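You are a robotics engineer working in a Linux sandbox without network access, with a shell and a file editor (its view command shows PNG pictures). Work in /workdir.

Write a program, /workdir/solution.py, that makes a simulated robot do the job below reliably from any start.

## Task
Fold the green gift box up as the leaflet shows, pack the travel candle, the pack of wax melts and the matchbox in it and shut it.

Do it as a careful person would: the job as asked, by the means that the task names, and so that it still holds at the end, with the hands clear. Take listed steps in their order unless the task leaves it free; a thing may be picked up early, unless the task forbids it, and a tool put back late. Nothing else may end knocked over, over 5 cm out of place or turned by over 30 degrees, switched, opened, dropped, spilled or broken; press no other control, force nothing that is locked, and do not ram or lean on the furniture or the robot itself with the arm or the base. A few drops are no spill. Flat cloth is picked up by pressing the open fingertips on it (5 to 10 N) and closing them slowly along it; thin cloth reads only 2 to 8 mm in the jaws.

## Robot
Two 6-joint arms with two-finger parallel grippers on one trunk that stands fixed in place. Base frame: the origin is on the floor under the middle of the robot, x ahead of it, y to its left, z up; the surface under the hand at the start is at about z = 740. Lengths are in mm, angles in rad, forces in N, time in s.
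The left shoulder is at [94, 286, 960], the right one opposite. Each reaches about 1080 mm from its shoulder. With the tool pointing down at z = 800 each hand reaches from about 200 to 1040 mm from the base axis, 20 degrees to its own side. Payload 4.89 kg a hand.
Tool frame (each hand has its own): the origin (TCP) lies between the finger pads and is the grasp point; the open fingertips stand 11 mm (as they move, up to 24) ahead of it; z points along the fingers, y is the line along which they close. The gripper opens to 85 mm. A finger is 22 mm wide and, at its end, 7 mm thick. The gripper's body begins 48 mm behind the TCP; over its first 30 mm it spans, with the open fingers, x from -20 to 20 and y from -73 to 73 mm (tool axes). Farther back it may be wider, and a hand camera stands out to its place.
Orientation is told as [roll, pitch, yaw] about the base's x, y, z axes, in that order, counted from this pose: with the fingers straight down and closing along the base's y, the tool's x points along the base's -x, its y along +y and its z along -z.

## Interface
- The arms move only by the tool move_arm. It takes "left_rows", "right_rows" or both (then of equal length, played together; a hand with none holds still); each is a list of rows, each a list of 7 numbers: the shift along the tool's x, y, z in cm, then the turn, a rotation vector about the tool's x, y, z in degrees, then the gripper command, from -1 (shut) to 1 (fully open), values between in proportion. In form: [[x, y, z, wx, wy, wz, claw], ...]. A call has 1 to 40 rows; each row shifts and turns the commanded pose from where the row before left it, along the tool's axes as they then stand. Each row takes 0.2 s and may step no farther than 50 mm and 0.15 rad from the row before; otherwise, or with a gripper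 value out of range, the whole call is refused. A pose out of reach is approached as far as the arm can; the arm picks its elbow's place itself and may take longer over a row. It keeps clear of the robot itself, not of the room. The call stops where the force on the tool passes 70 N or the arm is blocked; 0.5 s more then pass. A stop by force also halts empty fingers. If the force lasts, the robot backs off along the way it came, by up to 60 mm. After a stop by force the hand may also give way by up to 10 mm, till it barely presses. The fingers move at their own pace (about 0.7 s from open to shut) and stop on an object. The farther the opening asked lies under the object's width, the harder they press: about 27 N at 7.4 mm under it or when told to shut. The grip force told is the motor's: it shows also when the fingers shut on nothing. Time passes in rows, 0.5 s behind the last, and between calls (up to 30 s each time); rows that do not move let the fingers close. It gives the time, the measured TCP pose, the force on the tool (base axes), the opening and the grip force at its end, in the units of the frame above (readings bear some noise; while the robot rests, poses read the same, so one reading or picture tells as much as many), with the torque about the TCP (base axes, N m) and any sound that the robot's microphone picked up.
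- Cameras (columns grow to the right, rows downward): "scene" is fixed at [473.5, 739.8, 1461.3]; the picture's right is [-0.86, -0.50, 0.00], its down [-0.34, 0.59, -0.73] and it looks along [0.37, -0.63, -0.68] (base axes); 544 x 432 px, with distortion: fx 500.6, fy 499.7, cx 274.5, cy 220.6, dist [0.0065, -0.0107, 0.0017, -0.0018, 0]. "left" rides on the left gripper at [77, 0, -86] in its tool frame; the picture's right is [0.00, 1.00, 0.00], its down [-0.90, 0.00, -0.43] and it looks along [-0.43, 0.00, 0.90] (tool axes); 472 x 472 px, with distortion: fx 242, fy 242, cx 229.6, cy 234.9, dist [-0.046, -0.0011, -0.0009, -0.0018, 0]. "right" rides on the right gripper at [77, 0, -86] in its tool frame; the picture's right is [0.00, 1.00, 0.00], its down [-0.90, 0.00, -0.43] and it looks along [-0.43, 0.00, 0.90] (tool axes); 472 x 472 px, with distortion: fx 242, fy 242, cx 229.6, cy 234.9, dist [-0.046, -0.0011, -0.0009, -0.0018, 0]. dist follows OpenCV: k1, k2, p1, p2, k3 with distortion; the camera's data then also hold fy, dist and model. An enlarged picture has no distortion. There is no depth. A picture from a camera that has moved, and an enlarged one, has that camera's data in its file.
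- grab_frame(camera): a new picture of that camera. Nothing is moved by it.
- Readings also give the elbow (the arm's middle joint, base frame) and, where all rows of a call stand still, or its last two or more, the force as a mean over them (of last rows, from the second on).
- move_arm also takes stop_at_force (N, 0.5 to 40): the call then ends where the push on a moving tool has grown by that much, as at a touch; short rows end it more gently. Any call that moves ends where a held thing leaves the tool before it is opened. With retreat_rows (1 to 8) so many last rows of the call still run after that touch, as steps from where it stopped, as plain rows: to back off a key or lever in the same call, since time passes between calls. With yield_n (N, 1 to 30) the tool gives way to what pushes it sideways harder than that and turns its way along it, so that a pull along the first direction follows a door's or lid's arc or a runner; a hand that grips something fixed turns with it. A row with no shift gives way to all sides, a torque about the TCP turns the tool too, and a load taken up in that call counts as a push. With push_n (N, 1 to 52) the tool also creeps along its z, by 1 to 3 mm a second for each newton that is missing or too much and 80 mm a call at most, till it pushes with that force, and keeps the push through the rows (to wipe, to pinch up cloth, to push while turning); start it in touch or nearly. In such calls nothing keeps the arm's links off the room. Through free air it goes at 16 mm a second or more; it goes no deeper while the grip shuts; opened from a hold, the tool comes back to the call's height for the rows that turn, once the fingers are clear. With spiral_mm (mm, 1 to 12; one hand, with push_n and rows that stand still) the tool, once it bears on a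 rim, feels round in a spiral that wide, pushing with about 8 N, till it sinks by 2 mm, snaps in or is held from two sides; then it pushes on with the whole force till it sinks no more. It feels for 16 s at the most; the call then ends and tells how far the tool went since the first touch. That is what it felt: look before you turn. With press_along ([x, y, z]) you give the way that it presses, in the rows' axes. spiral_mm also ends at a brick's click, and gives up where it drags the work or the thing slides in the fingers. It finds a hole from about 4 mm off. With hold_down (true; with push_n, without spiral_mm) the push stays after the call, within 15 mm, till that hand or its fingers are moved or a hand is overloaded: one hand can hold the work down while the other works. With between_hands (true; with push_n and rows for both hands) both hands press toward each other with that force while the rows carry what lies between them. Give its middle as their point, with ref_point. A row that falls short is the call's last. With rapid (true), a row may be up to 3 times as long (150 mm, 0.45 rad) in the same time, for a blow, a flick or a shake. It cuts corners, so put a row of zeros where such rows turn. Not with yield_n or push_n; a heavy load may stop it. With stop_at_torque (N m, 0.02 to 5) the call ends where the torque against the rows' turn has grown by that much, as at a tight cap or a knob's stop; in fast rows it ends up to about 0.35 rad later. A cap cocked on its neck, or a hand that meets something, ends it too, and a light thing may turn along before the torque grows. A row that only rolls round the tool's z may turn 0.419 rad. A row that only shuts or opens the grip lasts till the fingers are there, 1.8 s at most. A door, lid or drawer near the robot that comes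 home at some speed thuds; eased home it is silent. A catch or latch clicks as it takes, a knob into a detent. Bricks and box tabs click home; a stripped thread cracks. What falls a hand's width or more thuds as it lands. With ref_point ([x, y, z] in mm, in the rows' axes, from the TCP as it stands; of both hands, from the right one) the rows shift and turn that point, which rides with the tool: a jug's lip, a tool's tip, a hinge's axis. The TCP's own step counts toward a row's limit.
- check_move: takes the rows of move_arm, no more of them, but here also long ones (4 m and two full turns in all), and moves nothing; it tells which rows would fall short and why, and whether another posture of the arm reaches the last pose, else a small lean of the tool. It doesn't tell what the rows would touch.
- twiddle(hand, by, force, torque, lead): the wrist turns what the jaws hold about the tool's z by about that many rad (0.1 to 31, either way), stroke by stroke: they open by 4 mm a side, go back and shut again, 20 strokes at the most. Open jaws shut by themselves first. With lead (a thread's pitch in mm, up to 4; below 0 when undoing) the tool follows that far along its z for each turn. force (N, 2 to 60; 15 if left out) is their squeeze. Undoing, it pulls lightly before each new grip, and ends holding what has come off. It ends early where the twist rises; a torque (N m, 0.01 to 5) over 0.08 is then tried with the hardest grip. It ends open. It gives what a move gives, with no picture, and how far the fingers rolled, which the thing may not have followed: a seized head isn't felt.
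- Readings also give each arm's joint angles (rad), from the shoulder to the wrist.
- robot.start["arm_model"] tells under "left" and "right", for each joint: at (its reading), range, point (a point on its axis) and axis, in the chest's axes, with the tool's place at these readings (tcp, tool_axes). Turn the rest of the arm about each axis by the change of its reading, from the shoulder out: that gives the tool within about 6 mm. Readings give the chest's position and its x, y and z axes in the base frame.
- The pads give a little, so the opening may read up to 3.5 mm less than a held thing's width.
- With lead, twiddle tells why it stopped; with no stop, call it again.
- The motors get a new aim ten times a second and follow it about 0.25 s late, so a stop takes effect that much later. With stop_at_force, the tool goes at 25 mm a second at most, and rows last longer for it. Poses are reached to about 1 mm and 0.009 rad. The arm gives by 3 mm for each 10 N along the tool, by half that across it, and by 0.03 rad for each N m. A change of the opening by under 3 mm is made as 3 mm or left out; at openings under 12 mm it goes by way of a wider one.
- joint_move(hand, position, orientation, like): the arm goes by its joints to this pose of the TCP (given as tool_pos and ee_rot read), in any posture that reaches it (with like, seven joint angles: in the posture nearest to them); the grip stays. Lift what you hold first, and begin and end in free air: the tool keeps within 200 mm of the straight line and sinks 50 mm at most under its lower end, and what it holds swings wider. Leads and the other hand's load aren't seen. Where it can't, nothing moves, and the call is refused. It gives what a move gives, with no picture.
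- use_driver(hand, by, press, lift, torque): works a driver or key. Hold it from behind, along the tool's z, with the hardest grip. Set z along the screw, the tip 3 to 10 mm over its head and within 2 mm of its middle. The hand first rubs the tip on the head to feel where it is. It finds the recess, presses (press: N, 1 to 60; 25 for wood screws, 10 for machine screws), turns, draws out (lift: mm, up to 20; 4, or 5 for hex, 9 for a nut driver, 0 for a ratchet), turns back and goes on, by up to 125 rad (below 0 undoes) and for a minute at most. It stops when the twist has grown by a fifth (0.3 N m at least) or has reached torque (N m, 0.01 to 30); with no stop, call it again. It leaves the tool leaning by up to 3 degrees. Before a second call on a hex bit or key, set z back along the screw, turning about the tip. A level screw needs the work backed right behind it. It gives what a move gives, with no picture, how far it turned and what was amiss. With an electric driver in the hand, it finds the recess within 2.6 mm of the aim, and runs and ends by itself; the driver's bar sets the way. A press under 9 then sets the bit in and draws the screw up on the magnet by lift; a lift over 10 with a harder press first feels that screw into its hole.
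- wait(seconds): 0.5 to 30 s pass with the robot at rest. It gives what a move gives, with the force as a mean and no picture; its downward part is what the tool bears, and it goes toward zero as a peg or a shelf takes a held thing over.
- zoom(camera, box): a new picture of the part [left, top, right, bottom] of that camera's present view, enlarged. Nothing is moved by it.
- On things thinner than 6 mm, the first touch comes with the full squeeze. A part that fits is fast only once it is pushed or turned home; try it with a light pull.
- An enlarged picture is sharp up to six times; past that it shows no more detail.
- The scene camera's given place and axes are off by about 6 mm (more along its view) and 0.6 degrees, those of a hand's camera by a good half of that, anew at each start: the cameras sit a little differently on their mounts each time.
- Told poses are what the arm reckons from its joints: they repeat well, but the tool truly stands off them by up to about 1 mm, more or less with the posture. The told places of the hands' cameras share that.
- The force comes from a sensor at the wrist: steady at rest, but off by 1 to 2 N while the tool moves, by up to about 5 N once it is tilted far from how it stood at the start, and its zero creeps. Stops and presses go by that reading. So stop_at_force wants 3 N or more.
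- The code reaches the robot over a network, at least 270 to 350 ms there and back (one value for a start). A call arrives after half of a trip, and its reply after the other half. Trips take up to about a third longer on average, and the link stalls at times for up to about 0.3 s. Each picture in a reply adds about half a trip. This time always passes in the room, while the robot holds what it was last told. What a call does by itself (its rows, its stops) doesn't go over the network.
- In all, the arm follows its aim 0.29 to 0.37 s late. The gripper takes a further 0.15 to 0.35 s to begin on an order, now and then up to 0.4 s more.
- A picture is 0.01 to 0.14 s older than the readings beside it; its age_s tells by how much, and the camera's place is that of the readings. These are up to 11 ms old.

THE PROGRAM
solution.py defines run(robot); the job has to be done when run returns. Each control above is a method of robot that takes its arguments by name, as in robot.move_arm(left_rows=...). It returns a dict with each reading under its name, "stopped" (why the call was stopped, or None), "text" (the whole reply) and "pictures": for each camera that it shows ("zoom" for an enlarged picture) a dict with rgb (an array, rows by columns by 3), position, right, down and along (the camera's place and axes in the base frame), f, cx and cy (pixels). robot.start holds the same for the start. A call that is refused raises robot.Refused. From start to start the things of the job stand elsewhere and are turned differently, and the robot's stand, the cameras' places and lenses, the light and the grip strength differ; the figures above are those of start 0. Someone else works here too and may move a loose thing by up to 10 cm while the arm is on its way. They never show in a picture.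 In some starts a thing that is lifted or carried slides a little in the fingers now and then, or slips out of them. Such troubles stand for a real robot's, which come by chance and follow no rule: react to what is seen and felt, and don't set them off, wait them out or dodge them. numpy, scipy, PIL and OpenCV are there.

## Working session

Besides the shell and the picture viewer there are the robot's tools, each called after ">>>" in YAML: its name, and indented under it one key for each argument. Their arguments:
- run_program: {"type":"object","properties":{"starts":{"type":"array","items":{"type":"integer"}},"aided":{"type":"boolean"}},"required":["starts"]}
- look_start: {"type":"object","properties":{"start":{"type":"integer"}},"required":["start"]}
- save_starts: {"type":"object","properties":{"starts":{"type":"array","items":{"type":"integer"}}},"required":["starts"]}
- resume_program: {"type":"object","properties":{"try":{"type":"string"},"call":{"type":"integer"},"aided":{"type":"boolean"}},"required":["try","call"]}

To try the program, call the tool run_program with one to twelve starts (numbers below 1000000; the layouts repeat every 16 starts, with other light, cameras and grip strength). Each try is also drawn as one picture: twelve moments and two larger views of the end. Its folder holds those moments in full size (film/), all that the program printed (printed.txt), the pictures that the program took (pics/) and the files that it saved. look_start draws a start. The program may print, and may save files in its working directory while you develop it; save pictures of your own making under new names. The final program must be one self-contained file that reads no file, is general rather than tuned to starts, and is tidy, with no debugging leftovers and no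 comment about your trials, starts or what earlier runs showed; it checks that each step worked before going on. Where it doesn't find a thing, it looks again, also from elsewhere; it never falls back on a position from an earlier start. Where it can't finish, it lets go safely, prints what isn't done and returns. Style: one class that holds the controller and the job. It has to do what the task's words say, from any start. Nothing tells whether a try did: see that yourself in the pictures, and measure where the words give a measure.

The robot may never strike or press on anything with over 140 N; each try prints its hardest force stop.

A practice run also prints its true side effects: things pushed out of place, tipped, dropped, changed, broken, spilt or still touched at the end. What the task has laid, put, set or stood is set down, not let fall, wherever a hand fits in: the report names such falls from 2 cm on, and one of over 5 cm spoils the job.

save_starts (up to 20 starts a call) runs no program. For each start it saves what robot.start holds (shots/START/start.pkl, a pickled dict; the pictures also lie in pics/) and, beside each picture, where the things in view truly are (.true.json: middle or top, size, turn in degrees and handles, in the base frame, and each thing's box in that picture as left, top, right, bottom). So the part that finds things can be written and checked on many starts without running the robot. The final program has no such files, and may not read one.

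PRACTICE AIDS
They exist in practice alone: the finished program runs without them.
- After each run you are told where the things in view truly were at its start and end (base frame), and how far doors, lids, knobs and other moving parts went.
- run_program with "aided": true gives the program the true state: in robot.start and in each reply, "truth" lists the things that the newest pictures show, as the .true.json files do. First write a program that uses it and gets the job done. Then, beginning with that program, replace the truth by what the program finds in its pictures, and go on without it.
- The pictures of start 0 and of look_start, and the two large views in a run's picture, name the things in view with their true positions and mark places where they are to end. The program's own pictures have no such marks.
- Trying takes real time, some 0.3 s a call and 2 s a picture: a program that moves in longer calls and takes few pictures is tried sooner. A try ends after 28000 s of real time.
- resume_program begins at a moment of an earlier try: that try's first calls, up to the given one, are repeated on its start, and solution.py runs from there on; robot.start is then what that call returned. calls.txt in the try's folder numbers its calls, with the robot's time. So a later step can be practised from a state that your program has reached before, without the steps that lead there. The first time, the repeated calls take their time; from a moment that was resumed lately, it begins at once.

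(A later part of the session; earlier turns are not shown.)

View /tmp/a.png

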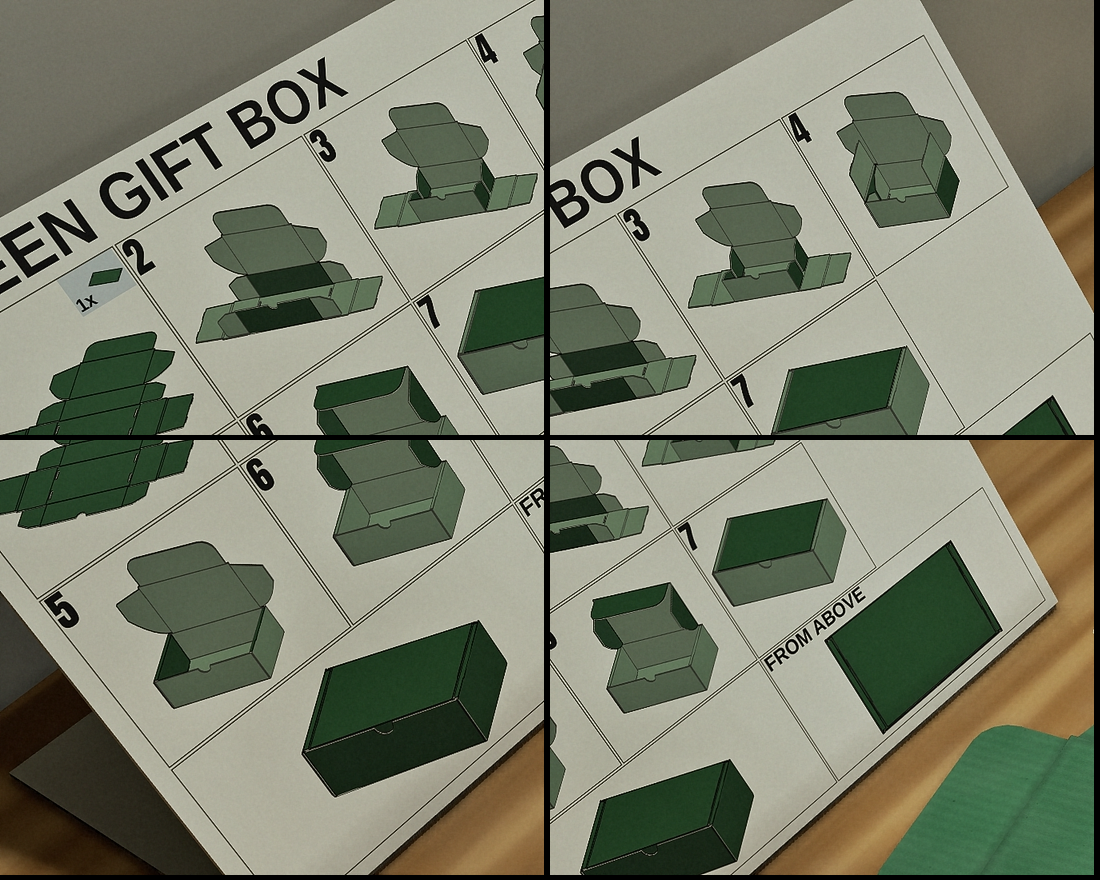

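View /tmp/b.png

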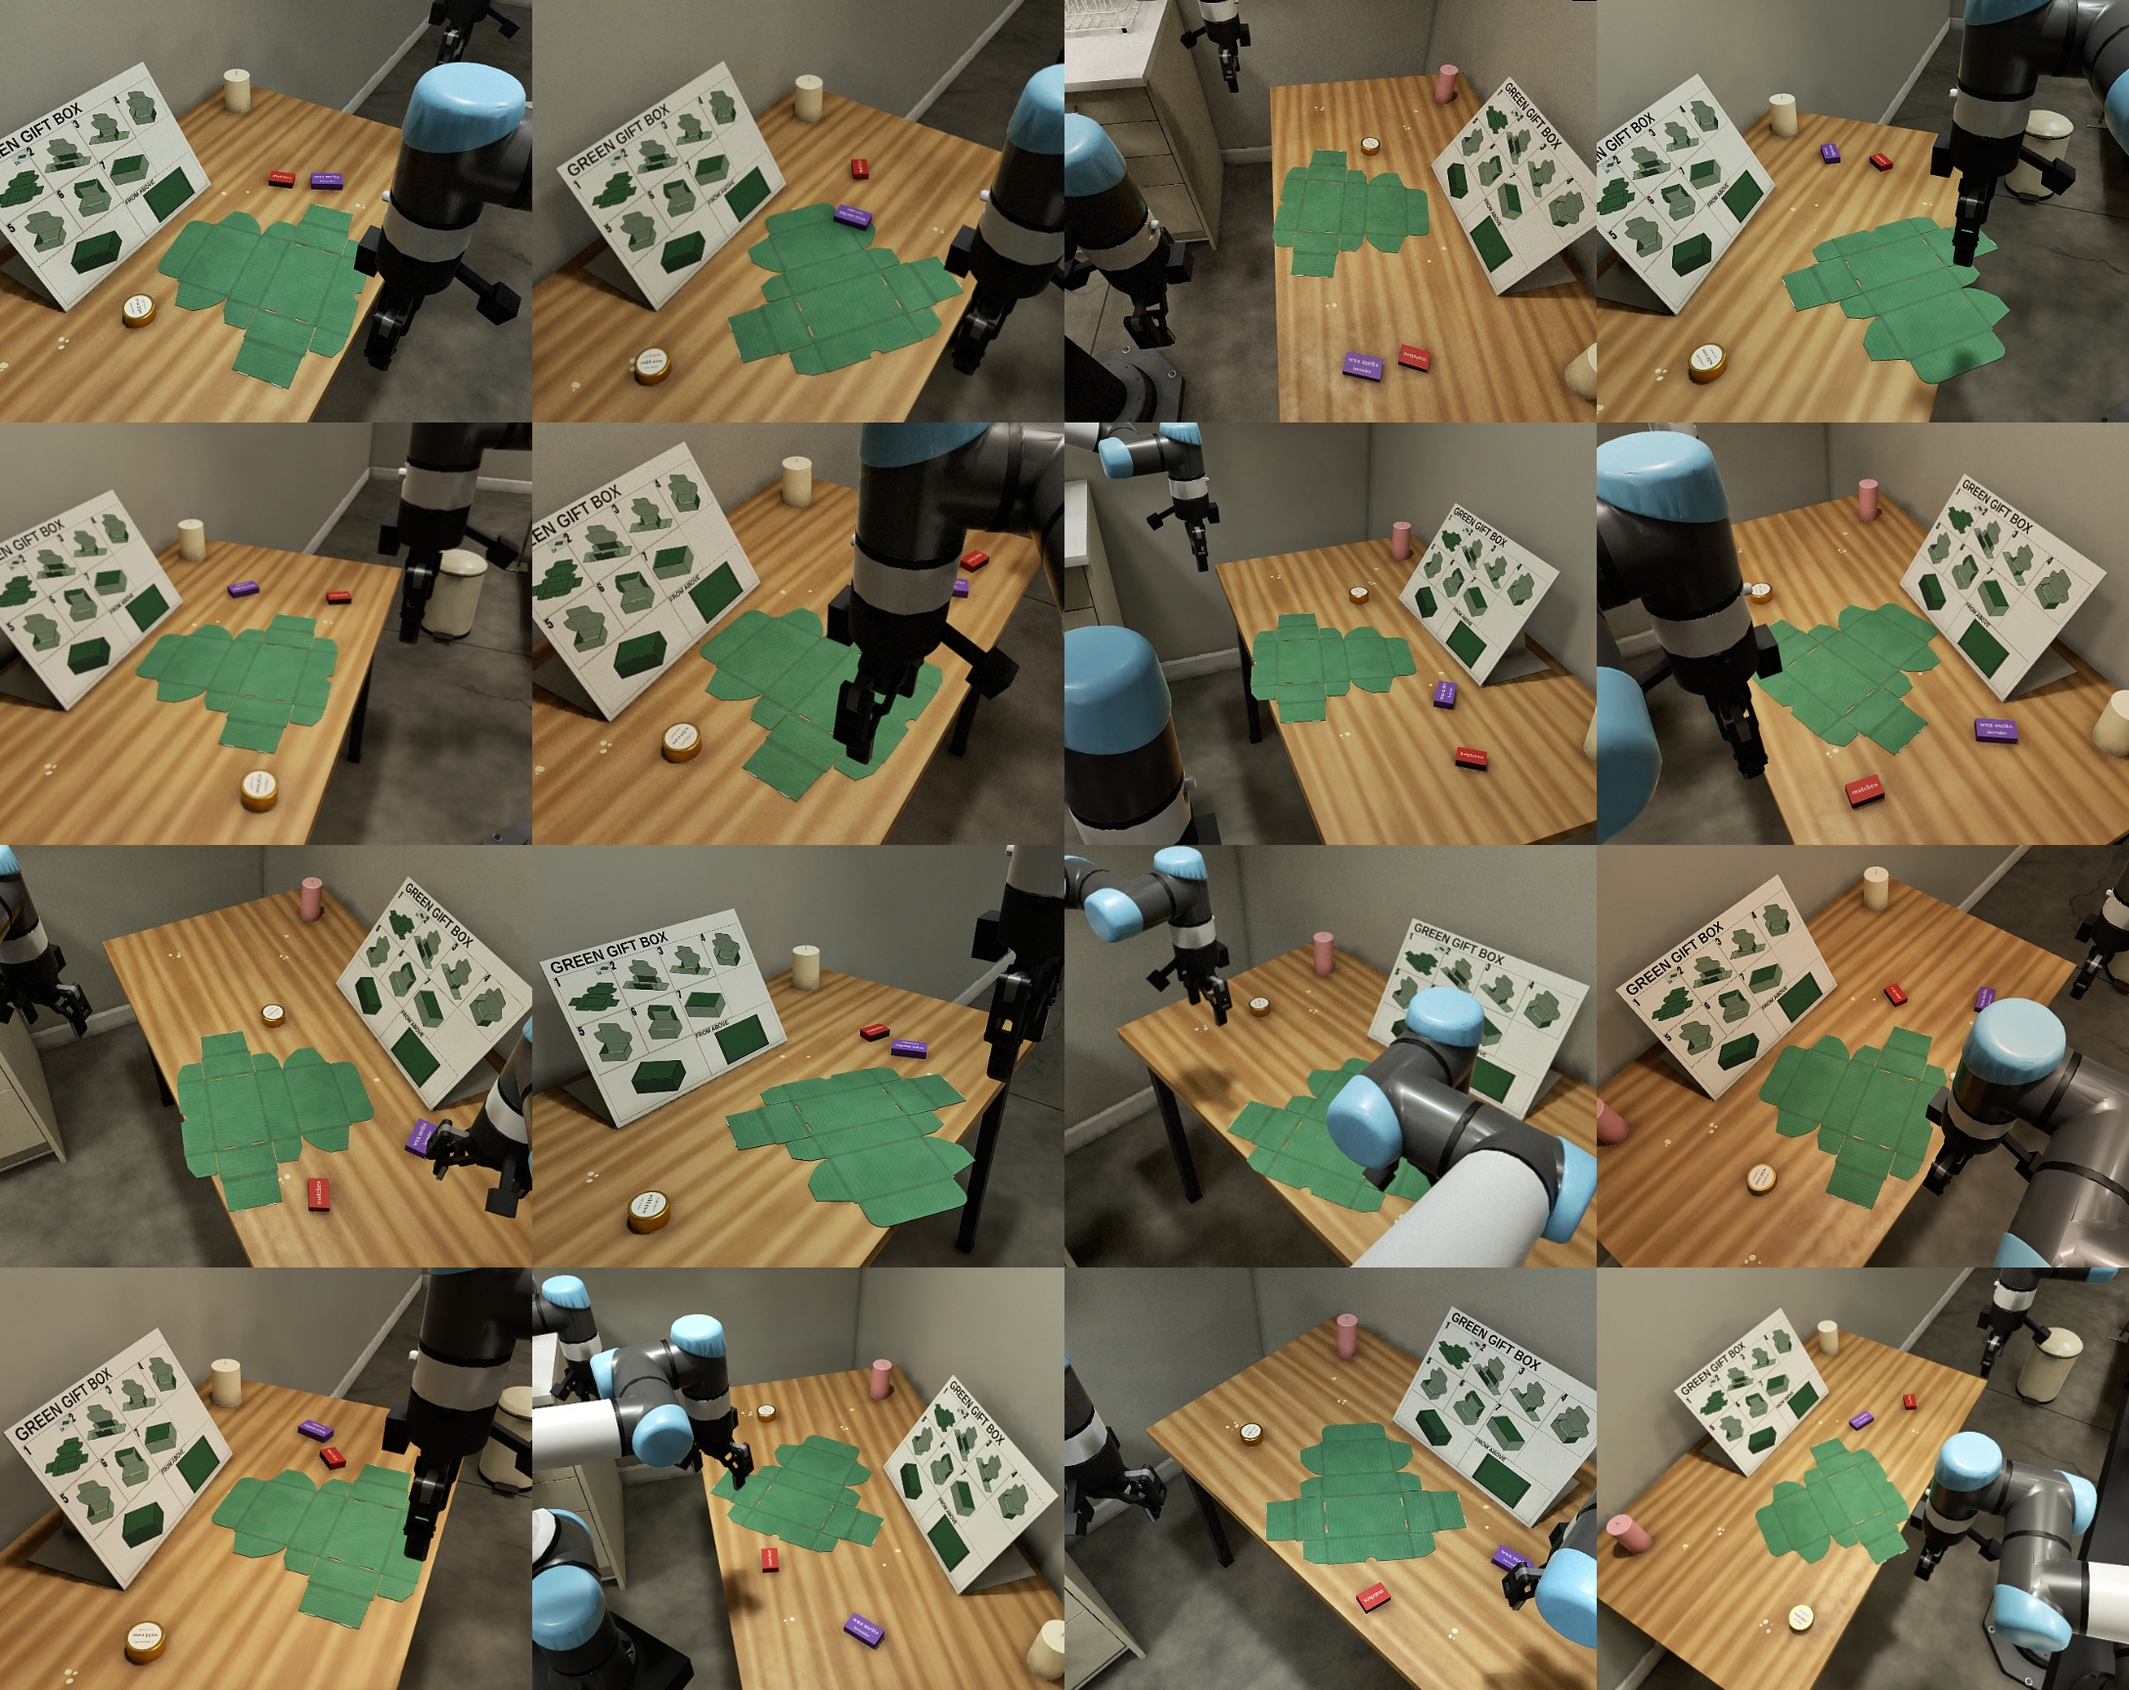

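```bash
cd /workdir; python3 -c "
import json,pickle,numpy as np
np.set_printoptions(precision=1,suppress=True)
for i in range(16):
    T={}
    for c in ('scene','left','right'):
        d=json.load(open(f'shots/{i}/pics/000_{c}.true.json'))
        if isinstance(d,dict): d=d.get('things',d)
        for t in d: T[t['name']]=t
    s=pickle.load(open(f'shots/{i}/start.pkl','rb'))
    print(i,'L',s['left_tool_pos'],s['left_ee_rot'],'R',s['right_tool_pos'],s['right_ee_rot'],'chest',s['chest position'], 'cam', s['pictures']['scene']['position'])
    for n,t in T.items():
        if 'moves' not in t and 'inside' not in n: print('   ',n,t.get('centre'),t.get('size'),t.get('yaw'),t.get('foot_top_z'))
    if i==0: print(set(T))
"; cat shots/1/pics/000_scene.true.json
```

```text
0 L [514.9, 398.6, 1000.6] [0.0, 0.0, -0.002] R [622.1, -177.4, 1032.8] [0.0, 0.0, 0.0] chest [-0.1, -0.0, 960.1] cam [ 473.5  739.8 1461.3]
    green gift box [723.0, 197.0, 741.0] [181.0, 107.0, 2.0] -80.0 [740.0, 742.0]
    travel candle [932.0, 410.0, 753.0] [56.0, 56.0, 26.0] -36.0 [740.0, 766.0]
    pack of wax melts [807.0, -87.0, 749.0] [72.0, 40.0, 18.0] -152.0 [740.0, 758.0]
    matchbox [899.0, -40.0, 748.0] [56.0, 36.0, 17.0] -161.0 [740.0, 757.0]
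{'green gift box inside', 'green gift box left wall top', 'green gift box right front ear', 'green gift box', 'pack of wax melts', 'green gift box back wall', 'green gift box left back ear', 'green gift box left inner wall', 'green gift box right inner wall', 'green gift box front wall', 'green gift box right outer wall', 'matchbox', 'green gift box right wall top', 'green gift box left front ear', 'travel candle', 'green gift box left outer wall'}
1 L [537.1, 387.2, 1053.3] [0.0, 0.0, 0.0] R [552.6, -91.9, 1046.6] [0.001, 0.0, 0.0] chest [-0.2, -0.0, 960.0] cam [ 519.8  766.5 1543.5]
    green gift box [770.0, 216.0, 741.0] [181.0, 107.0, 2.0] -126.0 [740.0, 742.0]
    travel candle [971.0, 507.0, 753.0] [56.0, 56.0, 26.0] -139.0 [740.0, 766.0]
    pack of wax melts [872.0, 20.0, 751.0] [72.0, 40.0, 18.0] 9.0 [742.0, 760.0]
    matchbox [940.0, -135.0, 748.0] [56.0, 36.0, 17.0] -56.0 [740.0, 757.0]
2 L [584.6, 439.4, 1003.0] [0.0, 0.0, -0.002] R [528.6, -186.8, 1041.1] [0.0, 0.0, 0.0] chest [0.2, -0.0, 960.0] cam [ 732.2 -479.2 1557.9]
    green gift box [767.0, 232.0, 741.0] [181.0, 107.0, 2.0] -102.0 [740.0, 742.0]
    travel candle [928.0, 431.0, 753.0] [56.0, 56.0, 26.0] 119.0 [740.0, 766.0]
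    pack of wax melts [805.0, -198.0, 749.0] [72.0, 40.0, 18.0] -20.0 [740.0, 758.0]
    matchbox [907.0, -194.0, 748.0] [56.0, 36.0, 17.0] 156.0 [740.0, 757.0]
3 L [633.3, 379.4, 1028.8] [0.0, 0.0, 0.0] R [577.9, -210.4, 1061.0] [0.0, 0.0, -0.002] chest [-0.1, -0.2, 960.1] cam [ 613.9  869.  1420.7]
    green gift box [780.0, 157.0, 741.0] [181.0, 107.0, 2.0] 42.0 [740.0, 742.0]
    travel candle [991.0, 484.0, 753.0] [56.0, 56.0, 26.0] -35.0 [740.0, 766.0]
    pack of wax melts [1047.0, -182.0, 749.0] [72.0, 40.0, 18.0] 122.0 [740.0, 758.0]
    matchbox [910.0, -184.0, 748.0] [56.0, 36.0, 17.0] 138.0 [740.0, 757.0]
4 L [509.6, 381.9, 1022.2] [0.0, -0.002, 0.0] R [536.5, -160.9, 1047.6] [0.0, 0.0, 0.0] chest [-0.0, 0.1, 960.0] cam [ 493.4  938.5 1347.4]
    green gift box [759.0, 210.0, 741.0] [181.0, 107.0, 2.0] -83.0 [740.0, 742.0]
    travel candle [677.0, 501.0, 753.0] [56.0, 56.0, 26.0] 105.0 [740.0, 766.0]
    pack of wax melts [948.0, -70.0, 749.0] [72.0, 40.0, 18.0] 45.0 [740.0, 758.0]
    matchbox [711.0, -110.0, 748.0] [56.0, 36.0, 17.0] 26.0 [740.0, 757.0]
5 L [597.1, 530.8, 1025.5] [0.0, 0.0, 0.0] R [598.4, -125.0, 1012.0] [0.002, 0.0, -0.002] chest [0.1, -0.1, 960.3] cam [ 476.1  860.  1431. ]
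    green gift box [749.0, 281.0, 741.0] [181.0, 107.0, 2.0] -94.0 [740.0, 742.0]
    travel candle [907.0, 508.0, 753.0] [56.0, 56.0, 26.0] 93.0 [740.0, 766.0]
    pack of wax melts [716.0, -69.0, 749.0] [72.0, 40.0, 18.0] -159.0 [740.0, 758.0]
    matchbox [705.0, -183.0, 748.0] [56.0, 36.0, 17.0] 72.0 [740.0, 757.0]
6 L [559.4, 350.3, 985.1] [0.0, 0.0, 0.0] R [412.5, -560.4, 1071.3] [0.0, 0.0, -0.002] chest [0.1, 0.0, 959.9] cam [ 463.1 -859.4 1565. ]
    green gift box [744.0, 217.0, 741.0] [181.0, 107.0, 2.0] -105.0 [740.0, 742.0]
    travel candle [986.0, 442.0, 753.0] [56.0, 56.0, 26.0] -69.0 [740.0, 766.0]
    pack of wax melts [1007.0, -22.0, 749.0] [72.0, 40.0, 18.0] 54.0 [740.0, 758.0]
    matchbox [962.0, -208.0, 748.0] [56.0, 36.0, 17.0] 145.0 [740.0, 757.0]
7 L [644.9, 367.7, 992.5] [-0.002, 0.0, -0.005] R [558.7, -229.0, 1049.4] [0.0, 0.0, -0.002] chest [0.1, 0.1, 960.1] cam [ 541.3 -554.  1460.4]
    green gift box [780.0, 54.0, 741.0] [181.0, 107.0, 2.0] -71.0 [740.0, 742.0]
    travel candle [743.0, 371.0, 753.0] [56.0, 56.0, 26.0] 78.0 [740.0, 766.0]
    pack of wax melts [989.0, -210.0, 749.0] [72.0, 40.0, 18.0] -33.0 [740.0, 758.0]
    matchbox [722.0, -204.0, 748.0] [56.0, 36.0, 17.0] -7.0 [740.0, 757.0]
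8 L [653.1, 462.9, 1003.4] [0.0, 0.0, 0.0] R [584.6, -211.2, 999.7] [0.0, 0.0, 0.0] chest [0.1, 0.0, 959.9] cam [ 206.2  -54.6 1602. ]
    green gift box [754.0, 198.0, 741.0] [181.0, 107.0, 2.0] -150.0 [740.0, 742.0]
    travel candle [1022.0, 209.0, 753.0] [56.0, 56.0, 26.0] -24.0 [740.0, 766.0]
    pack of wax melts [800.0, -167.0, 749.0] [72.0, 40.0, 18.0] -13.0 [740.0, 758.0]
    matchbox [623.0, -9.0, 748.0] [56.0, 36.0, 17.0] 17.0 [740.0, 757.0]
9 L [524.9, 357.1, 1070.8] [0.0, -0.002, -0.002] R [549.1, -110.4, 1048.3] [0.002, 0.0, 0.0] chest [-0.1, -0.2, 959.9] cam [ 417.7  852.4 1333.8]
    green gift box [833.0, 138.0, 741.0] [181.0, 107.0, 2.0] 55.0 [740.0, 742.0]
    travel candle [919.0, 521.0, 753.0] [56.0, 56.0, 26.0] 122.0 [740.0, 766.0]
    pack of wax melts [837.0, -109.0, 749.0] [72.0, 40.0, 18.0] 22.0 [740.0, 758.0]
    matchbox [932.0, -132.0, 748.0] [56.0, 36.0, 17.0] 69.0 [740.0, 757.0]
10 L [653.2, 360.4, 977.4] [0.0, 0.0, 0.0] R [630.8, -183.1, 987.0] [0.0, 0.0, -0.002] chest [0.0, -0.1, 960.0] cam [ 257.9 -431.3 1595.2]
    green gift box [728.0, 94.0, 741.0] [181.0, 107.0, 2.0] -67.0 [740.0, 742.0]
    travel candle [904.0, 563.0, 753.0] [56.0, 56.0, 26.0] 62.0 [740.0, 766.0]
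    pack of wax melts [756.0, -161.0, 749.0] [72.0, 40.0, 18.0] 41.0 [740.0, 758.0]
    matchbox [641.0, -277.0, 748.0] [56.0, 36.0, 17.0] 120.0 [740.0, 757.0]
11 L [549.4, 324.7, 1024.2] [0.0, 0.0, 0.0] R [540.7, -148.9, 976.9] [0.0, 0.0, -0.002] chest [0.0, -0.0, 959.9] cam [ 516.4  576.2 1613.5]
    green gift box [748.0, 208.0, 741.0] [181.0, 107.0, 2.0] -73.0 [740.0, 742.0]
    travel candle [841.0, 484.0, 753.0] [56.0, 56.0, 26.0] 104.0 [740.0, 766.0]
    pack of wax melts [722.0, -182.0, 749.0] [72.0, 40.0, 18.0] -71.0 [740.0, 758.0]
    matchbox [910.0, -59.0, 748.0] [56.0, 36.0, 17.0] -24.0 [740.0, 757.0]
12 L [599.4, 314.0, 1039.0] [0.0, 0.0, 0.0] R [612.3, -235.8, 1079.4] [0.0, 0.0, 0.0] chest [-0.1, 0.0, 960.1] cam [ 572.2  779.4 1414.8]
    green gift box [721.0, 20.0, 741.0] [181.0, 107.0, 2.0] -88.0 [740.0, 742.0]
    travel candle [937.0, 387.0, 753.0] [56.0, 56.0, 26.0] 25.0 [740.0, 766.0]
    pack of wax melts [914.0, -263.0, 749.0] [72.0, 40.0, 18.0] -16.0 [740.0, 758.0]
    matchbox [844.0, -174.0, 748.0] [56.0, 36.0, 17.0] 133.0 [740.0, 757.0]
13 L [465.2, -91.6, 989.5] [0.0, 0.0, 0.0] R [382.5, -481.9, 1051.4] [-0.002, 0.002, 0.002] chest [-0.0, -0.4, 959.9] cam [-173.8 -979.5 1750.6]
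    green gift box [639.0, -489.0, 741.0] [181.0, 107.0, 2.0] -83.0 [740.0, 742.0]
    travel candle [901.0, -233.0, 753.0] [56.0, 56.0, 26.0] 76.0 [740.0, 766.0]
    pack of wax melts [407.0, -792.0, 749.0] [72.0, 40.0, 18.0] -95.0 [740.0, 758.0]
    matchbox [459.0, -533.0, 748.0] [56.0, 36.0, 17.0] 36.0 [740.0, 757.0]
14 L [560.7, 16.0, 1060.8] [0.0, -0.002, 0.0] R [452.8, -579.4, 998.1] [0.0, 0.0, 0.0] chest [-0.0, -0.1, 960.1] cam [ 190.8 -273.9 1633.8]
    green gift box [760.0, -353.0, 741.0] [181.0, 107.0, 2.0] -86.0 [740.0, 742.0]
    travel candle [986.0, -86.0, 753.0] [56.0, 56.0, 26.0] -27.0 [740.0, 766.0]
    pack of wax melts [638.0, -646.0, 749.0] [72.0, 40.0, 18.0] -127.0 [740.0, 758.0]
    matchbox [565.0, -361.0, 748.0] [56.0, 36.0, 17.0] 120.0 [740.0, 757.0]
15 L [473.9, 367.8, 996.3] [0.0, 0.0, -0.002] R [550.0, -107.8, 1071.0] [0.002, -0.002, 0.001] chest [-0.1, -0.0, 960.0] cam [ 436.4  688.4 1647.2]
    green gift box [755.0, 193.0, 741.0] [181.0, 107.0, 2.0] -33.0 [740.0, 742.0]
    travel candle [685.0, 551.0, 753.0] [56.0, 56.0, 26.0] 175.0 [740.0, 766.0]
    pack of wax melts [877.0, -54.0, 749.0] [72.0, 40.0, 18.0] -110.0 [740.0, 758.0]
    matchbox [779.0, -209.0, 748.0] [56.0, 36.0, 17.0] -56.0 [740.0, 757.0]
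{"time_s": 0.0, "things": [{"name": "green gift box", "centre": [770.0, 216.0, 741.0], "size": [181.0, 107.0, 2.0], "yaw": -126.0, "tilt": 0, "foot_top_z": [740.0, 742.0], "box": [265, 276, 383, 351]}, {"name": "travel candle", "centre": [971.0, 507.0, 753.0], "size": [56.0, 56.0, 26.0], "yaw": -139.0, "tilt": 0, "foot_top_z": [740.0, 766.0], "box": [104, 354, 142, 393]}, {"name": "green gift box inside", "top": [773.0, 214.0, 742.0], "size": [142.0, 81.0], "yaw": -126.0}, {"name": "pack of wax melts", "centre": [872.0, 20.0, 751.0], "size": [72.0, 40.0, 18.0], "yaw": 9.0, "tilt": 0, "foot_top_z": [742.0, 760.0], "box": [308, 208, 348, 237]}, {"name": "matchbox", "centre": [940.0, -135.0, 748.0], "size": [56.0, 36.0, 17.0], "yaw": -56.0, "tilt": 0, "foot_top_z": [740.0, 757.0], "box": [326, 163, 344, 183]}, {"name": "green gift box right inner wall", "centre": [661.0, 67.0, 741.0], "handles": [[648.0, 49.0, 741.0]], "moves": "turns", "axis": [-0.81, 0.59, 0.0], "pivot": [678.0, 91.0, 741.0], "now": -0.0, "shut_open": [90.0, 0.0], "box": [386, 261, 441, 309]}, {"name": "green gift box front wall", "centre": [703.0, 265.0, 741.0], "moves": "turns", "axis": [0.59, 0.81, 0.0], "pivot": [727.0, 248.0, 741.0], "now": 0.0, "shut_open": [90.0, 0.0], "box": [288, 320, 400, 381]}, {"name": "green gift box right wall top", "centre": [680.0, 92.0, 741.0], "moves": "turns", "axis": [-0.81, 0.59, 0.0], "pivot": [681.0, 94.0, 741.0], "now": -0.0, "shut_open": [90.0, 0.0], "box": [385, 269, 414, 310]}, {"name": "green gift box left front ear", "centre": [770.0, 355.0, 741.0], "handles": [[783.0, 367.0, 741.0]], "moves": "turns", "axis": [0.81, -0.59, 0.0], "pivot": [754.0, 337.0, 741.0], "now": -0.0, "shut_open": [90.0, 0.0], "box": [262, 351, 302, 384]}, {"name": "green gift box right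 front ear", "centre": [638.0, 174.0, 741.0], "handles": [[631.0, 157.0, 741.0]], "moves": "turns", "axis": [-0.81, 0.59, 0.0], "pivot": [650.0, 194.0, 741.0], "now": 0.0, "shut_open": [90.0, 0.0], "box": [382, 314, 419, 347]}, {"name": "green gift box right outer wall", "centre": [699.0, 119.0, 741.0], "moves": "turns", "axis": [-0.81, 0.59, 0.0], "pivot": [717.0, 143.0, 741.0], "now": 0.0, "shut_open": [90.0, 0.0], "box": [355, 268, 413, 320]}, {"name": "green gift box right back ear", "centre": [770.0, 78.0, 741.0], "handles": [[757.0, 65.0, 741.0]], "moves": "turns", "axis": [-0.81, 0.59, 0.0], "pivot": [786.0, 96.0, 741.0], "now": 0.0, "shut_open": [90.0, 0.0], "box": [341, 252, 376, 276]}, {"name": "green gift box right lid wing", "centre": [843.0, 33.0, 741.0], "handles": [[839.0, 10.0, 741.0]], "moves": "turns", "axis": [-0.81, 0.59, 0.0], "pivot": [855.0, 53.0, 741.0], "now": -0.0, "shut_open": [90.0, 0.0], "box": [323, 226, 351, 255]}, {"name": "green gift box left outer wall", "centre": [841.0, 314.0, 741.0], "moves": "turns", "axis": [0.81, -0.59, 0.0], "pivot": [823.0, 290.0, 741.0], "now": -0.0, "shut_open": [90.0, 0.0], "box": [234, 303, 288, 363]}]}
```

```bash
cd /workdir; python3 -c "
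import json,pickle,numpy as np,collections
np.set_printoptions(precision=1,suppress=True)
G=collections.defaultdict(lambda: collections.defaultdict(list))
for i in range(16):
    T={}
    for c in ('scene','left','right'):
        d=json.load(open(f'shots/{i}/pics/000_{c}.true.json'))['things']
        for t in d: T[t['name']]=t
    b=T['green gift box']; c=np.array(b['centre'])
    l=T.get('green gift box left outer wall'); r=T.get('green gift box right outer wall')
    a=np.radians(b['yaw'])
    if l and r:
        d=np.array(r['centre'])-np.array(l['centre']); a=np.arctan2(d[1],d[0])
    R=np.array([[np.cos(a),-np.sin(a),0],[np.sin(a),np.cos(a),0],[0,0,1]])
    for n,t in T.items():
        if n.startswith('green gift box '):
            for k in ('centre','pivot','top'):
                if k in t: G[n][k].append(R.T@(np.array(t[k])-c))
            if 'handles' in t: G[n]['handle'].append(R.T@(np.array(t['handles'][0])-c))
            if 'axis' in t: G[n]['axis'].append(R.T@np.array(t['axis'])); G[n]['so'].append(t['shut_open'])
for n in sorted(G):
    print(n[15:].ljust(18),len(G[n]['centre']),{k:np.mean(v,0) for k,v in G[n].items() if len(v)})
"
```

```text
back wall          8 {'centre': array([-0. , 83.5,  0. ]), 'pivot': array([-0. , 53.7,  0. ]), 'axis': array([ 1., -0.,  0.]), 'so': array([90.,  0.])}
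front wall         14 {'centre': array([  0. , -83.1,   0. ]), 'pivot': array([ -0. , -53.6,   0. ]), 'axis': array([-1., -0.,  0.]), 'so': array([90.,  0.])}
inside             0 {'top': array([0., 4., 1.])}
left back ear      13 {'centre': array([-111.8,   81.9,    0. ]), 'pivot': array([-88.4,  84. ,   0. ]), 'handle': array([-129.9,   78.1,    0. ]), 'axis': array([0., 1., 0.]), 'so': array([90.,  0.])}
left front ear     15 {'centre': array([-111.9,  -81.9,    0. ]), 'pivot': array([-88.4, -84. ,   0. ]), 'handle': array([-129.9,  -78. ,    0. ]), 'axis': array([-0.,  1.,  0.]), 'so': array([90.,  0.])}
left inner wall    15 {'centre': array([-185.,    0.,    0.]), 'pivot': array([-155.5,    0.1,    0. ]), 'handle': array([-206.9,   -0. ,    0. ]), 'axis': array([0., 1., 0.]), 'so': array([90.,  0.])}
left lid wing      5 {'centre': array([-104.9,  167.2,    0. ]), 'pivot': array([-82.5, 165.1,   0. ]), 'handle': array([-126.5,  178. ,    0. ]), 'axis': array([0., 1., 0.]), 'so': array([90.,  0.])}
left outer wall    15 {'centre': array([-120.9,   -0.1,    0. ]), 'pivot': array([-90.7,  -0.2,   0. ]), 'axis': array([-0.,  1.,  0.]), 'so': array([90.,  0.])}
left wall top      14 {'centre': array([-153.4,   -0. ,    0. ]), 'pivot': array([-150.6,   -0.1,    0. ]), 'axis': array([-0.,  1.,  0.]), 'so': array([90.,  0.])}
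lid                2 {'centre': array([  0.5, 165.8,   0. ]), 'pivot': array([  0.1, 113.7,   0. ]), 'axis': array([ 1., -0.,  0.]), 'so': array([90.,  0.])}
right back ear     4 {'centre': array([111.8,  81.3,   0. ]), 'pivot': array([88.2, 83.7,  0. ]), 'handle': array([129.6,  77.7,   0. ]), 'axis': array([-0., -1.,  0.]), 'so': array([90.,  0.])}
right front ear    13 {'centre': array([111.9, -81.9,   0. ]), 'pivot': array([ 88.3, -84.1,   0. ]), 'handle': array([130. , -78.2,   0. ]), 'axis': array([-0., -1.,  0.]), 'so': array([90.,  0.])}
right inner wall   13 {'centre': array([185.1,  -0.2,   0. ]), 'pivot': array([155.5,  -0.3,   0. ]), 'handle': array([207. ,  -0.2,   0. ]), 'axis': array([-0., -1.,  0.]), 'so': array([90.,  0.])}
right lid wing     4 {'centre': array([105. , 166.9,   0. ]), 'pivot': array([ 82.5, 164.7,   0. ]), 'handle': array([126.5, 177.5,   0. ]), 'axis': array([-0., -1.,  0.]), 'so': array([90.,  0.])}
right outer wall   13 {'centre': array([120.9,  -0.2,   0. ]), 'pivot': array([90.9, -0.1,  0. ]), 'axis': array([-0., -1.,  0.]), 'so': array([90.,  0.])}
right wall top     13 {'centre': array([153.2,  -0.1,   0. ]), 'pivot': array([151. ,  -0.3,   0. ]), 'axis': array([-0., -1.,  0.]), 'so': array([90.,  0.])}
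tuck flap          2 {'centre': array([  0.4, 245. ,   0. ]), 'pivot': array([  0.5, 218.2,   0. ]), 'handle': array([  0.1, 264.3,   0. ]), 'axis': array([ 1., -0.,  0.]), 'so': array([90.,  0.])}
```

```bash
cd /workdir
cat > lib.py <<'EOF'
import numpy as np
from scipy.spatial.transform import Rotation as Rot
np.set_printoptions(precision=1, suppress=True, linewidth=200)
R0 = np.diag([-1., 1., -1.])
def V(*a): return np.array(a, float)
def unit(v):
    v = np.asarray(v, float); return v/np.linalg.norm(v)
def rot(axis, deg): return Rot.from_rotvec(unit(axis)*np.radians(deg)).as_matrix()
def rz(d): return rot([0,0,1], d)
def frame(z, x):
    z = unit(z); x = np.asarray(x, float); x = unit(x - z*(x@z)); return np.column_stack([x, np.cross(z, x), z])
def tip_len(opening):
    # distance of fingertip ahead of the TCP
    return float(np.interp(opening, [0, 20, 40, 60, 85], [24, 23.6, 21.8, 18.3, 11]))
class C:
    def __init__(s, robot):
        s.r = robot; s.last = robot.start; s.cmd = {}; s.grip = {}; s.truth = {}
        s.n = 0
        for h in ('left', 'right'):
            s.cmd[h] = s.pose(h); s.grip[h] = np.clip(s.last[h+'_opening']/42.5-1, -1, 1)
            if s.last[h+'_grasp_force'] > 5: s.grip[h] = -1
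        s.take(robot.start)
    def pose(s, h):
        return np.array(s.last[h+'_tool_pos'], float), Rot.from_euler('xyz', s.last[h+'_ee_rot']).as_matrix() @ R0
    def take(s, r):
        if 'left_tool_pos' in r: s.last = r
        s.fresh = set()
        for t in r.get('truth') or []:
            n = t['name'].replace('green gift box ', ''); s.truth[n] = t; s.fresh.add(n)
        return r
    def boxf(s):
        b = s.truth['green gift box']; c = np.array(b['centre']); c[2] = 740
        return c, rz(b['yaw'])
    def ang(s):
        sh = lambda n: ''.join(w[0] for w in n.split()).upper() if ' ' in n else n
        b = s.truth.get('green gift box', {})
        return ' '.join(f"{sh(n)}={t['now']:.0f}" for n, t in sorted(s.truth.items()) if 'now' in t and n in s.fresh and abs(t['now']) > 0.5) + f" | box {b.get('centre')} {b.get('yaw')} t{b.get('tilt')}"
    def rows(s, h, wps, step, turn):
        p, R = s.cmd[h]; g = s.grip[h]; out = []
        for w in wps:
            p1 = p if w[0] is None else np.asarray(w[0], float); R1 = R if len(w) < 2 or w[1] is None else w[1]
            g = g if len(w) < 3 or w[2] is None else w[2]
            rv = Rot.from_matrix(R.T@R1).as_rotvec()
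            n = max(1, int(np.ceil(max(np.linalg.norm(p1-p)/step, np.linalg.norm(rv)/turn)-1e-6)))
            for k in range(1, n+1):
                out.append((p+(p1-p)*k/n, R@Rot.from_rotvec(rv*k/n).as_matrix(), g))
            p, R = p1, R1
        return out
    def go(s, left=None, right=None, step=40., turn=0.13, tag='', **kw):
        P = {h: s.rows(h, w, step, turn) for h, w in (('left', left), ('right', right)) if w}
        n = max(map(len, P.values()))
        for h in P: P[h] += [P[h][-1]]*(n-len(P[h]))
        for a in range(0, n, 40):
            args = {}
            for h in P:
                p, R = s.cmd[h]; rows = []
                for p1, R1, g in P[h][a:a+40]:
                    rows.append([float(v) for v in (*(R.T@(p1-p)/10), *np.degrees(Rot.from_matrix(R.T@R1).as_rotvec()), g)])
                    p, R = p1, R1
                args[h+'_rows'] = rows; s.cmd[h] = (p, R); s.grip[h] = g
            r = s.take(s.r.move_arm(**args, **kw)); s.n += 1
            msg = f'[{s.n}] {tag} t={r["clock"]:.0f}'
            for h in P:
                p, R = s.pose(h)
                msg += f' {h[0]}: err={p-s.cmd[h][0]} {np.degrees(np.linalg.norm(Rot.from_matrix(R.T@s.cmd[h][1]).as_rotvec())):.1f}deg F={np.array(r[h+"_ft_force"])} o={r[h+"_opening"]}'
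            print(msg, 'STOP '+str(r['stopped']) if r['stopped'] else '', s.ang())
            extra = [l for l in r['text'].split('\n') if not l.startswith(('left_', 'right_', 'clock', 'chest'))]
            if extra: print('     ', ' / '.join(extra)[:400])
            if r['stopped'] or 'push_n' in kw or 'yield_n' in kw:
                for h in P: s.cmd[h] = s.pose(h)
                if r['stopped']: break
        return r
    def look(s, cam='scene', at=None, half=150):
        if at is None:
            r = s.take(s.r.grab_frame(camera=cam))
        else:
            c = s.r.start['pictures']['scene'] if cam == 'scene' and 'scene' in s.r.start['pictures'] else s.r.grab_frame(camera=cam)['pictures'][cam]
            d = np.asarray(at)-c['position']; z = d@c['along']
            u = c['cx']+c['f']*(d@c['right'])/z; v = c['cy']+c['f']*(d@c['down'])/z; w = half*c['f']/z
            H, W = c['rgb'].shape[:2]
            r = s.take(s.r.zoom(camera=cam, box=[int(max(0, u-w)), int(max(0, v-w*H/W)), int(min(W, u+w)), int(min(H, v+w*H/W))]))
        s.n += 1
        print(f'[{s.n}] look', s.ang())
        return r
EOF
cat > solution.py <<'EOF'
import sys; sys.path.insert(0,'/workdir')
from lib import *
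def run(robot):
    c = C(robot)
    o, B = c.boxf()
    W = lambda *p: o + B@V(*p)
    # right hand holds the base, leaning to the right
    RR = B@frame(V(-np.sin(.6),0,-np.cos(.6)), V(1,0,0))
    RL = B@frame(V(0,0,-1), V(0,-1,0))
    c.go(left=[(W(-235,0,120),RL,-1)], right=[(W(50,0,120)-24*RR[:,2],RR,-1)],tag='above')
    print(c.last['text'], c.last['pictures'].keys())
    c.go(right=[(W(50,0,15)-24*RR[:,2],RR,-1)],left=[(W(-228,0,34),RL,-1)])
    c.go(right=[(W(50,0,-5)-24*RR[:,2],RR,-1)],stop_at_force=8,tag='touch r')
    print(c.last['text'])
    c.go(left=[(W(-228,0,15),RL,-1)],stop_at_force=4,tag='touch l')
    print(c.last['text'])
    c.look(at=W(-100,0,50),half=250)
EOF
```

```text
(no output)
```

>>> run_program:
  starts: [0]
  aided: true

```text
start 0: the program ran to its end; ended at 9 s after 5 calls; force stops 0; side effects: gift box is still touched; picture: runs/003_start0/film.png
truly, at the start (base frame, mm): green gift box middle [723.0, 197.0, 741.0], turned -80.0 degrees; travel candle middle [932.0, 410.0, 753.0], turned -36.0 degrees; green gift box inside top [727.0, 198.0, 742.0], turned -80.0 degrees; pack of wax melts middle [807.0, -87.0, 749.0], turned -152.0 degrees; matchbox middle [899.0, -40.0, 748.0], turned -161.0 degrees; green gift box left front ear middle [624.0, 293.0, 741.0], turned to -0.0 degrees (shut 90.0, open 0.0); green gift box left inner wall middle [692.0, 379.0, 741.0], turned to 0.0 degrees (shut 90.0, open 0.0); green gift box left wall top middle [697.0, 348.0, 741.0], turned to 0.0 degrees (shut 90.0, open 0.0); green gift box left outer wall middle [703.0, 316.0, 741.0], turned to -0.0 degrees (shut 90.0, open 0.0); green gift box front wall middle [641.0, 183.0, 741.0], turned to 0.0 degrees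 (shut 90.0, open 0.0); green gift box right inner wall middle [754.0, 14.0, 741.0], turned to 0.0 degrees (shut 90.0, open 0.0); green gift box left back ear middle [785.0, 321.0, 741.0], turned to 0.0 degrees (shut 90.0, open 0.0); green gift box right front ear middle [661.0, 73.0, 741.0], turned to -0.0 degrees (shut 90.0, open 0.0); green gift box right wall top middle [749.0, 46.0, 741.0], turned to 0.0 degrees (shut 90.0, open 0.0); green gift box right outer wall middle [743.0, 78.0, 741.0], turned to -0.0 degrees (shut 90.0, open 0.0); green gift box back wall middle [805.0, 211.0, 741.0], turned to -0.0 degrees (shut 90.0, open 0.0)
truly, at the end (base frame, mm): green gift box middle [723.0, 197.0, 741.0], turned -80.0 degrees; travel candle middle [932.0, 410.0, 753.0], turned -36.0 degrees; pack of wax melts middle [807.0, -87.0, 749.0], turned -152.0 degrees; matchbox middle [899.0, -40.0, 748.0], turned -161.0 degrees; green gift box left inner wall middle [692.0, 379.0, 741.0], turned to -0.0 degrees (shut 90.0, open 0.0); green gift box right outer wall middle [744.0, 78.0, 741.0], turned to 0.0 degrees (shut 90.0, open 0.0); green gift box left wall top middle [697.0, 348.0, 741.0], turned to -0.0 degrees (shut 90.0, open 0.0); green gift box right wall top middle [749.0, 46.0, 741.0], turned to -0.0 degrees (shut 90.0, open 0.0); green gift box right back ear middle [823.0, 101.0, 741.0], turned to 0.0 degrees (shut 90.0, open 0.0); green gift box right front ear middle [662.0, 73.0, 741.0], turned to 0.0 degrees (shut 90.0, open 0.0); green gift box back wall middle [806.0, 211.0, 741.0], turned to -0.0 degrees (shut 90.0, open 0.0); green gift box front wall middle [641.0, 183.0, 741.0], turned to 0.0 degrees (shut 90.0, open 0.0); green gift box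 left outer wall middle [703.0, 316.0, 741.0], turned to 0.0 degrees (shut 90.0, open 0.0); green gift box right inner wall middle [755.0, 15.0, 741.0], turned to -0.0 degrees (shut 90.0, open 0.0); green gift box left front ear middle [624.0, 293.0, 741.0], turned to 0.0 degrees (shut 90.0, open 0.0); green gift box left back ear middle [785.0, 321.0, 741.0], turned to 0.0 degrees (shut 90.0, open 0.0)
truly, parts that move: green gift box left front ear turns from 90 (shut) to 0 (open) degrees: -0 at the start, -0 to -0 on the way, 0 at the end; green gift box left inner wall turns from 90 (shut) to 0 (open) degrees: 0 at the start, 0 to 0 on the way, -0 at the end; green gift box left wall top turns from 90 (shut) to 0 (open) degrees: 0 at the start, 0 to 0 on the way, -0 at the end; green gift box left outer wall turns from 90 (shut) to 0 (open) degrees: -0 at the start, -0 to -0 on the way, 0 at the end; green gift box front wall turns from 90 (shut) to 0 (open) degrees: 0 at the start, 0 to 0 on the way, 0 at the end; green gift box right inner wall turns from 90 (shut) to 0 (open) degrees: 0 at the start, 0 to 0 on the way, -0 at the end; green gift box left back ear turns from 90 (shut) to 0 (open) degrees: 0 at the start, 0 to 0 on the way, 0 at the end; green gift box right front ear turns from 90 (shut) to 0 (open) degrees: -0 at the start, -0 to -0 on the way, 0 at the end
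 the tool changed by as much as was asked; the commanded pose now lies on the row's line, as far along as the tool got
clock: 7.0
left_tool_pos: [683.5, 422.0, 774.3]
left_ee_rot: [0.005, -0.002, 0.175]
left_ft_force: [-0.1, -0.2, -0.3]
left_moment: [0.02, -0.02, 0.03]
left_opening: 0.0
left_grasp_force: 21.4
left_joint angles: [-0.218, 0.616, 0.0, 1.791, 2.407, 1.576, -0.044]
left_elbow: [301.0, 466.2, 1306.8]
right_tool_pos: [734.4, 134.4, 768.1]
right_ee_rot: [-0.003, -0.6, 1.745]
right_ft_force: [-1.1, -2.7, 0.7]
right_moment: [0.33, -0.14, -0.06]
right_opening: 0.0
right_grasp_force: 16.9
right_joint angles: [0.375, 1.072, 0.0, 1.065, 2.274, 0.984, -1.326]
right_elbow: [404.0, -276.0, 1163.9]
right joints allow a turn about the tool's z of: [4.363, -1.745]
chest position: [-0.1, -0.0, 960.1]
chest axes: [[1.0, 0.0, 0.0], [0.0, 1.0, 0.0], [0.0, 0.0, 1.0]]
stopped in row 1 (right hand): the force on the tool changed by as much as was asked; the commanded pose now lies on the row's line, as far along as the tool got
[4] touch l t=9 l: err=[-0.4  0.4  8.7] 0.2deg F=[-0.3  0.3  1.4] o=0.0 STOP stopped in row 1 (left hand): the force on the tool changed by as much as was asked; the commanded pose now lies on the row's line, as far along as the tool got  | box [723.0, 197.0, 741.0] -80.0 t0
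      left joints allow a turn about the tool's z of: [2.967, -2.967] / stopped in row 1 (left hand): the force on the tool changed by as much as was asked; the commanded pose now lies on the row's line, as far along as the tool got
clock: 8.7
left_tool_pos: [683.0, 421.9, 763.7]
left_ee_rot: [0.004, 0.0, 0.175]
left_ft_force: [-0.3, 0.3, 1.4]
left_moment: [-0.04, -0.09, 0.02]
left_opening: 0.0
left_grasp_force: 21.8
left_joint angles: [-0.218, 0.635, 0.0, 1.792, 2.428, 1.574, -0.044]
left_elbow: [308.0, 467.9, 1302.0]
right_tool_pos: [734.2, 134.5, 768.1]
right_ee_rot: [-0.002, -0.6, 1.745]
right_ft_force: [-0.9, -2.5, -0.1]
right_moment: [0.38, -0.07, -0.02]
right_opening: 0.0
right_grasp_force: 16.7
right_joint angles: [0.377, 1.072, 0.0, 1.065, 2.274, 0.984, -1.326]
right_elbow: [404.0, -276.0, 1163.9]
left joints allow a turn about the tool's z of: [2.967, -2.967]
chest position: [-0.1, -0.0, 960.1]
chest axes: [[1.0, 0.0, 0.0], [0.0, 1.0, 0.0], [0.0, 0.0, 1.0]]
stopped in row 1 (left hand): the force on the tool changed by as much as was asked; the commanded pose now lies on the row's line, as far along as the tool got
[5] look  | box [723.0, 197.0, 741.0] -80.0 t0
```

```bash
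cd /workdir; grep -v '^left_\|^right_\|^chest\|^clock' runs/003_start0/printed.txt | cut -c1-330 | head -12; ls runs/003_start0/pics; cat runs/003_start0/calls.txt | cut -c1-200
```

```text
[1] above t=4 l: err=[-0.1  0.6 -0.3] 0.3deg F=[0.1 0.  0.6] o=0.0 r: err=[-0.5 -0.   0.6] 0.2deg F=[-0.6 -2.7 -0.5] o=0.0   | box [723.0, 197.0, 741.0] -80.0 t0
      left joints allow a turn about the tool's z of: [2.967, -2.967] / right joints allow a turn about the tool's z of: [4.363, -1.745]
left joints allow a turn about the tool's z of: [2.967, -2.967]
right joints allow a turn about the tool's z of: [4.363, -1.745]
[2]  t=5 l: err=[0.3 0.3 0.4] 0.3deg F=[0.1 0.3 0. ] o=0.0 r: err=[ 0.6 -0.2  0.7] 0.1deg F=[-0.3 -2.7 -1. ] o=0.0   | box [723.0, 197.0, 741.0] -80.0 t0
      left joints allow a turn about the tool's z of: [2.967, -2.967] / right joints allow a turn about the tool's z of: [4.363, -1.745]
[3] touch r t=7 r: err=[ 0.4 -0.  13.3] 0.2deg F=[-1.1 -2.7  0.7] o=0.0 STOP stopped in row 1 (right hand): the force on the tool changed by as much as was asked; the commanded pose now lies on the row's line, as far along as the tool got  | box [723.0, 197.0, 741.0] -80.0 t0
      right joints allow a turn about the tool's z of: [4.363, -1.745] / stopped in row 1 (right hand): the force on the tool changed by as much as was asked; the commanded pose now lies on the row's line, as far along as the tool got
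right joints allow a turn about the tool's z of: [4.363, -1.745]
stopped in row 1 (right hand): the force on the tool changed by as much as was asked; the commanded pose now lies on the row's line, as far along as the tool got
[4] touch l t=9 l: err=[-0.4  0.4  8.7] 0.2deg F=[-0.3  0.3  1.4] o=0.0 STOP stopped in row 1 (left hand): the force on the tool changed by as much as was asked; the commanded pose now lies on the row's line, as far along as the tool got  | box [723.0, 197.0, 741.0] -80.0 t0
      left joints allow a turn about the tool's z of: [2.967, -2.967] / stopped in row 1 (left hand): the force on the tool changed by as much as was asked; the commanded pose now lies on the row's line, as far along as the tool got
000_left.json
000_left.png
000_right.json
000_right.png
000_scene.json
000_scene.png
006_zoom.json
006_zoom.png
1 3.7 s move_arm
2 5.2 s move_arm
3 7.0 s move_arm
4 8.7 s move_arm
5 9.0 s zoom
```

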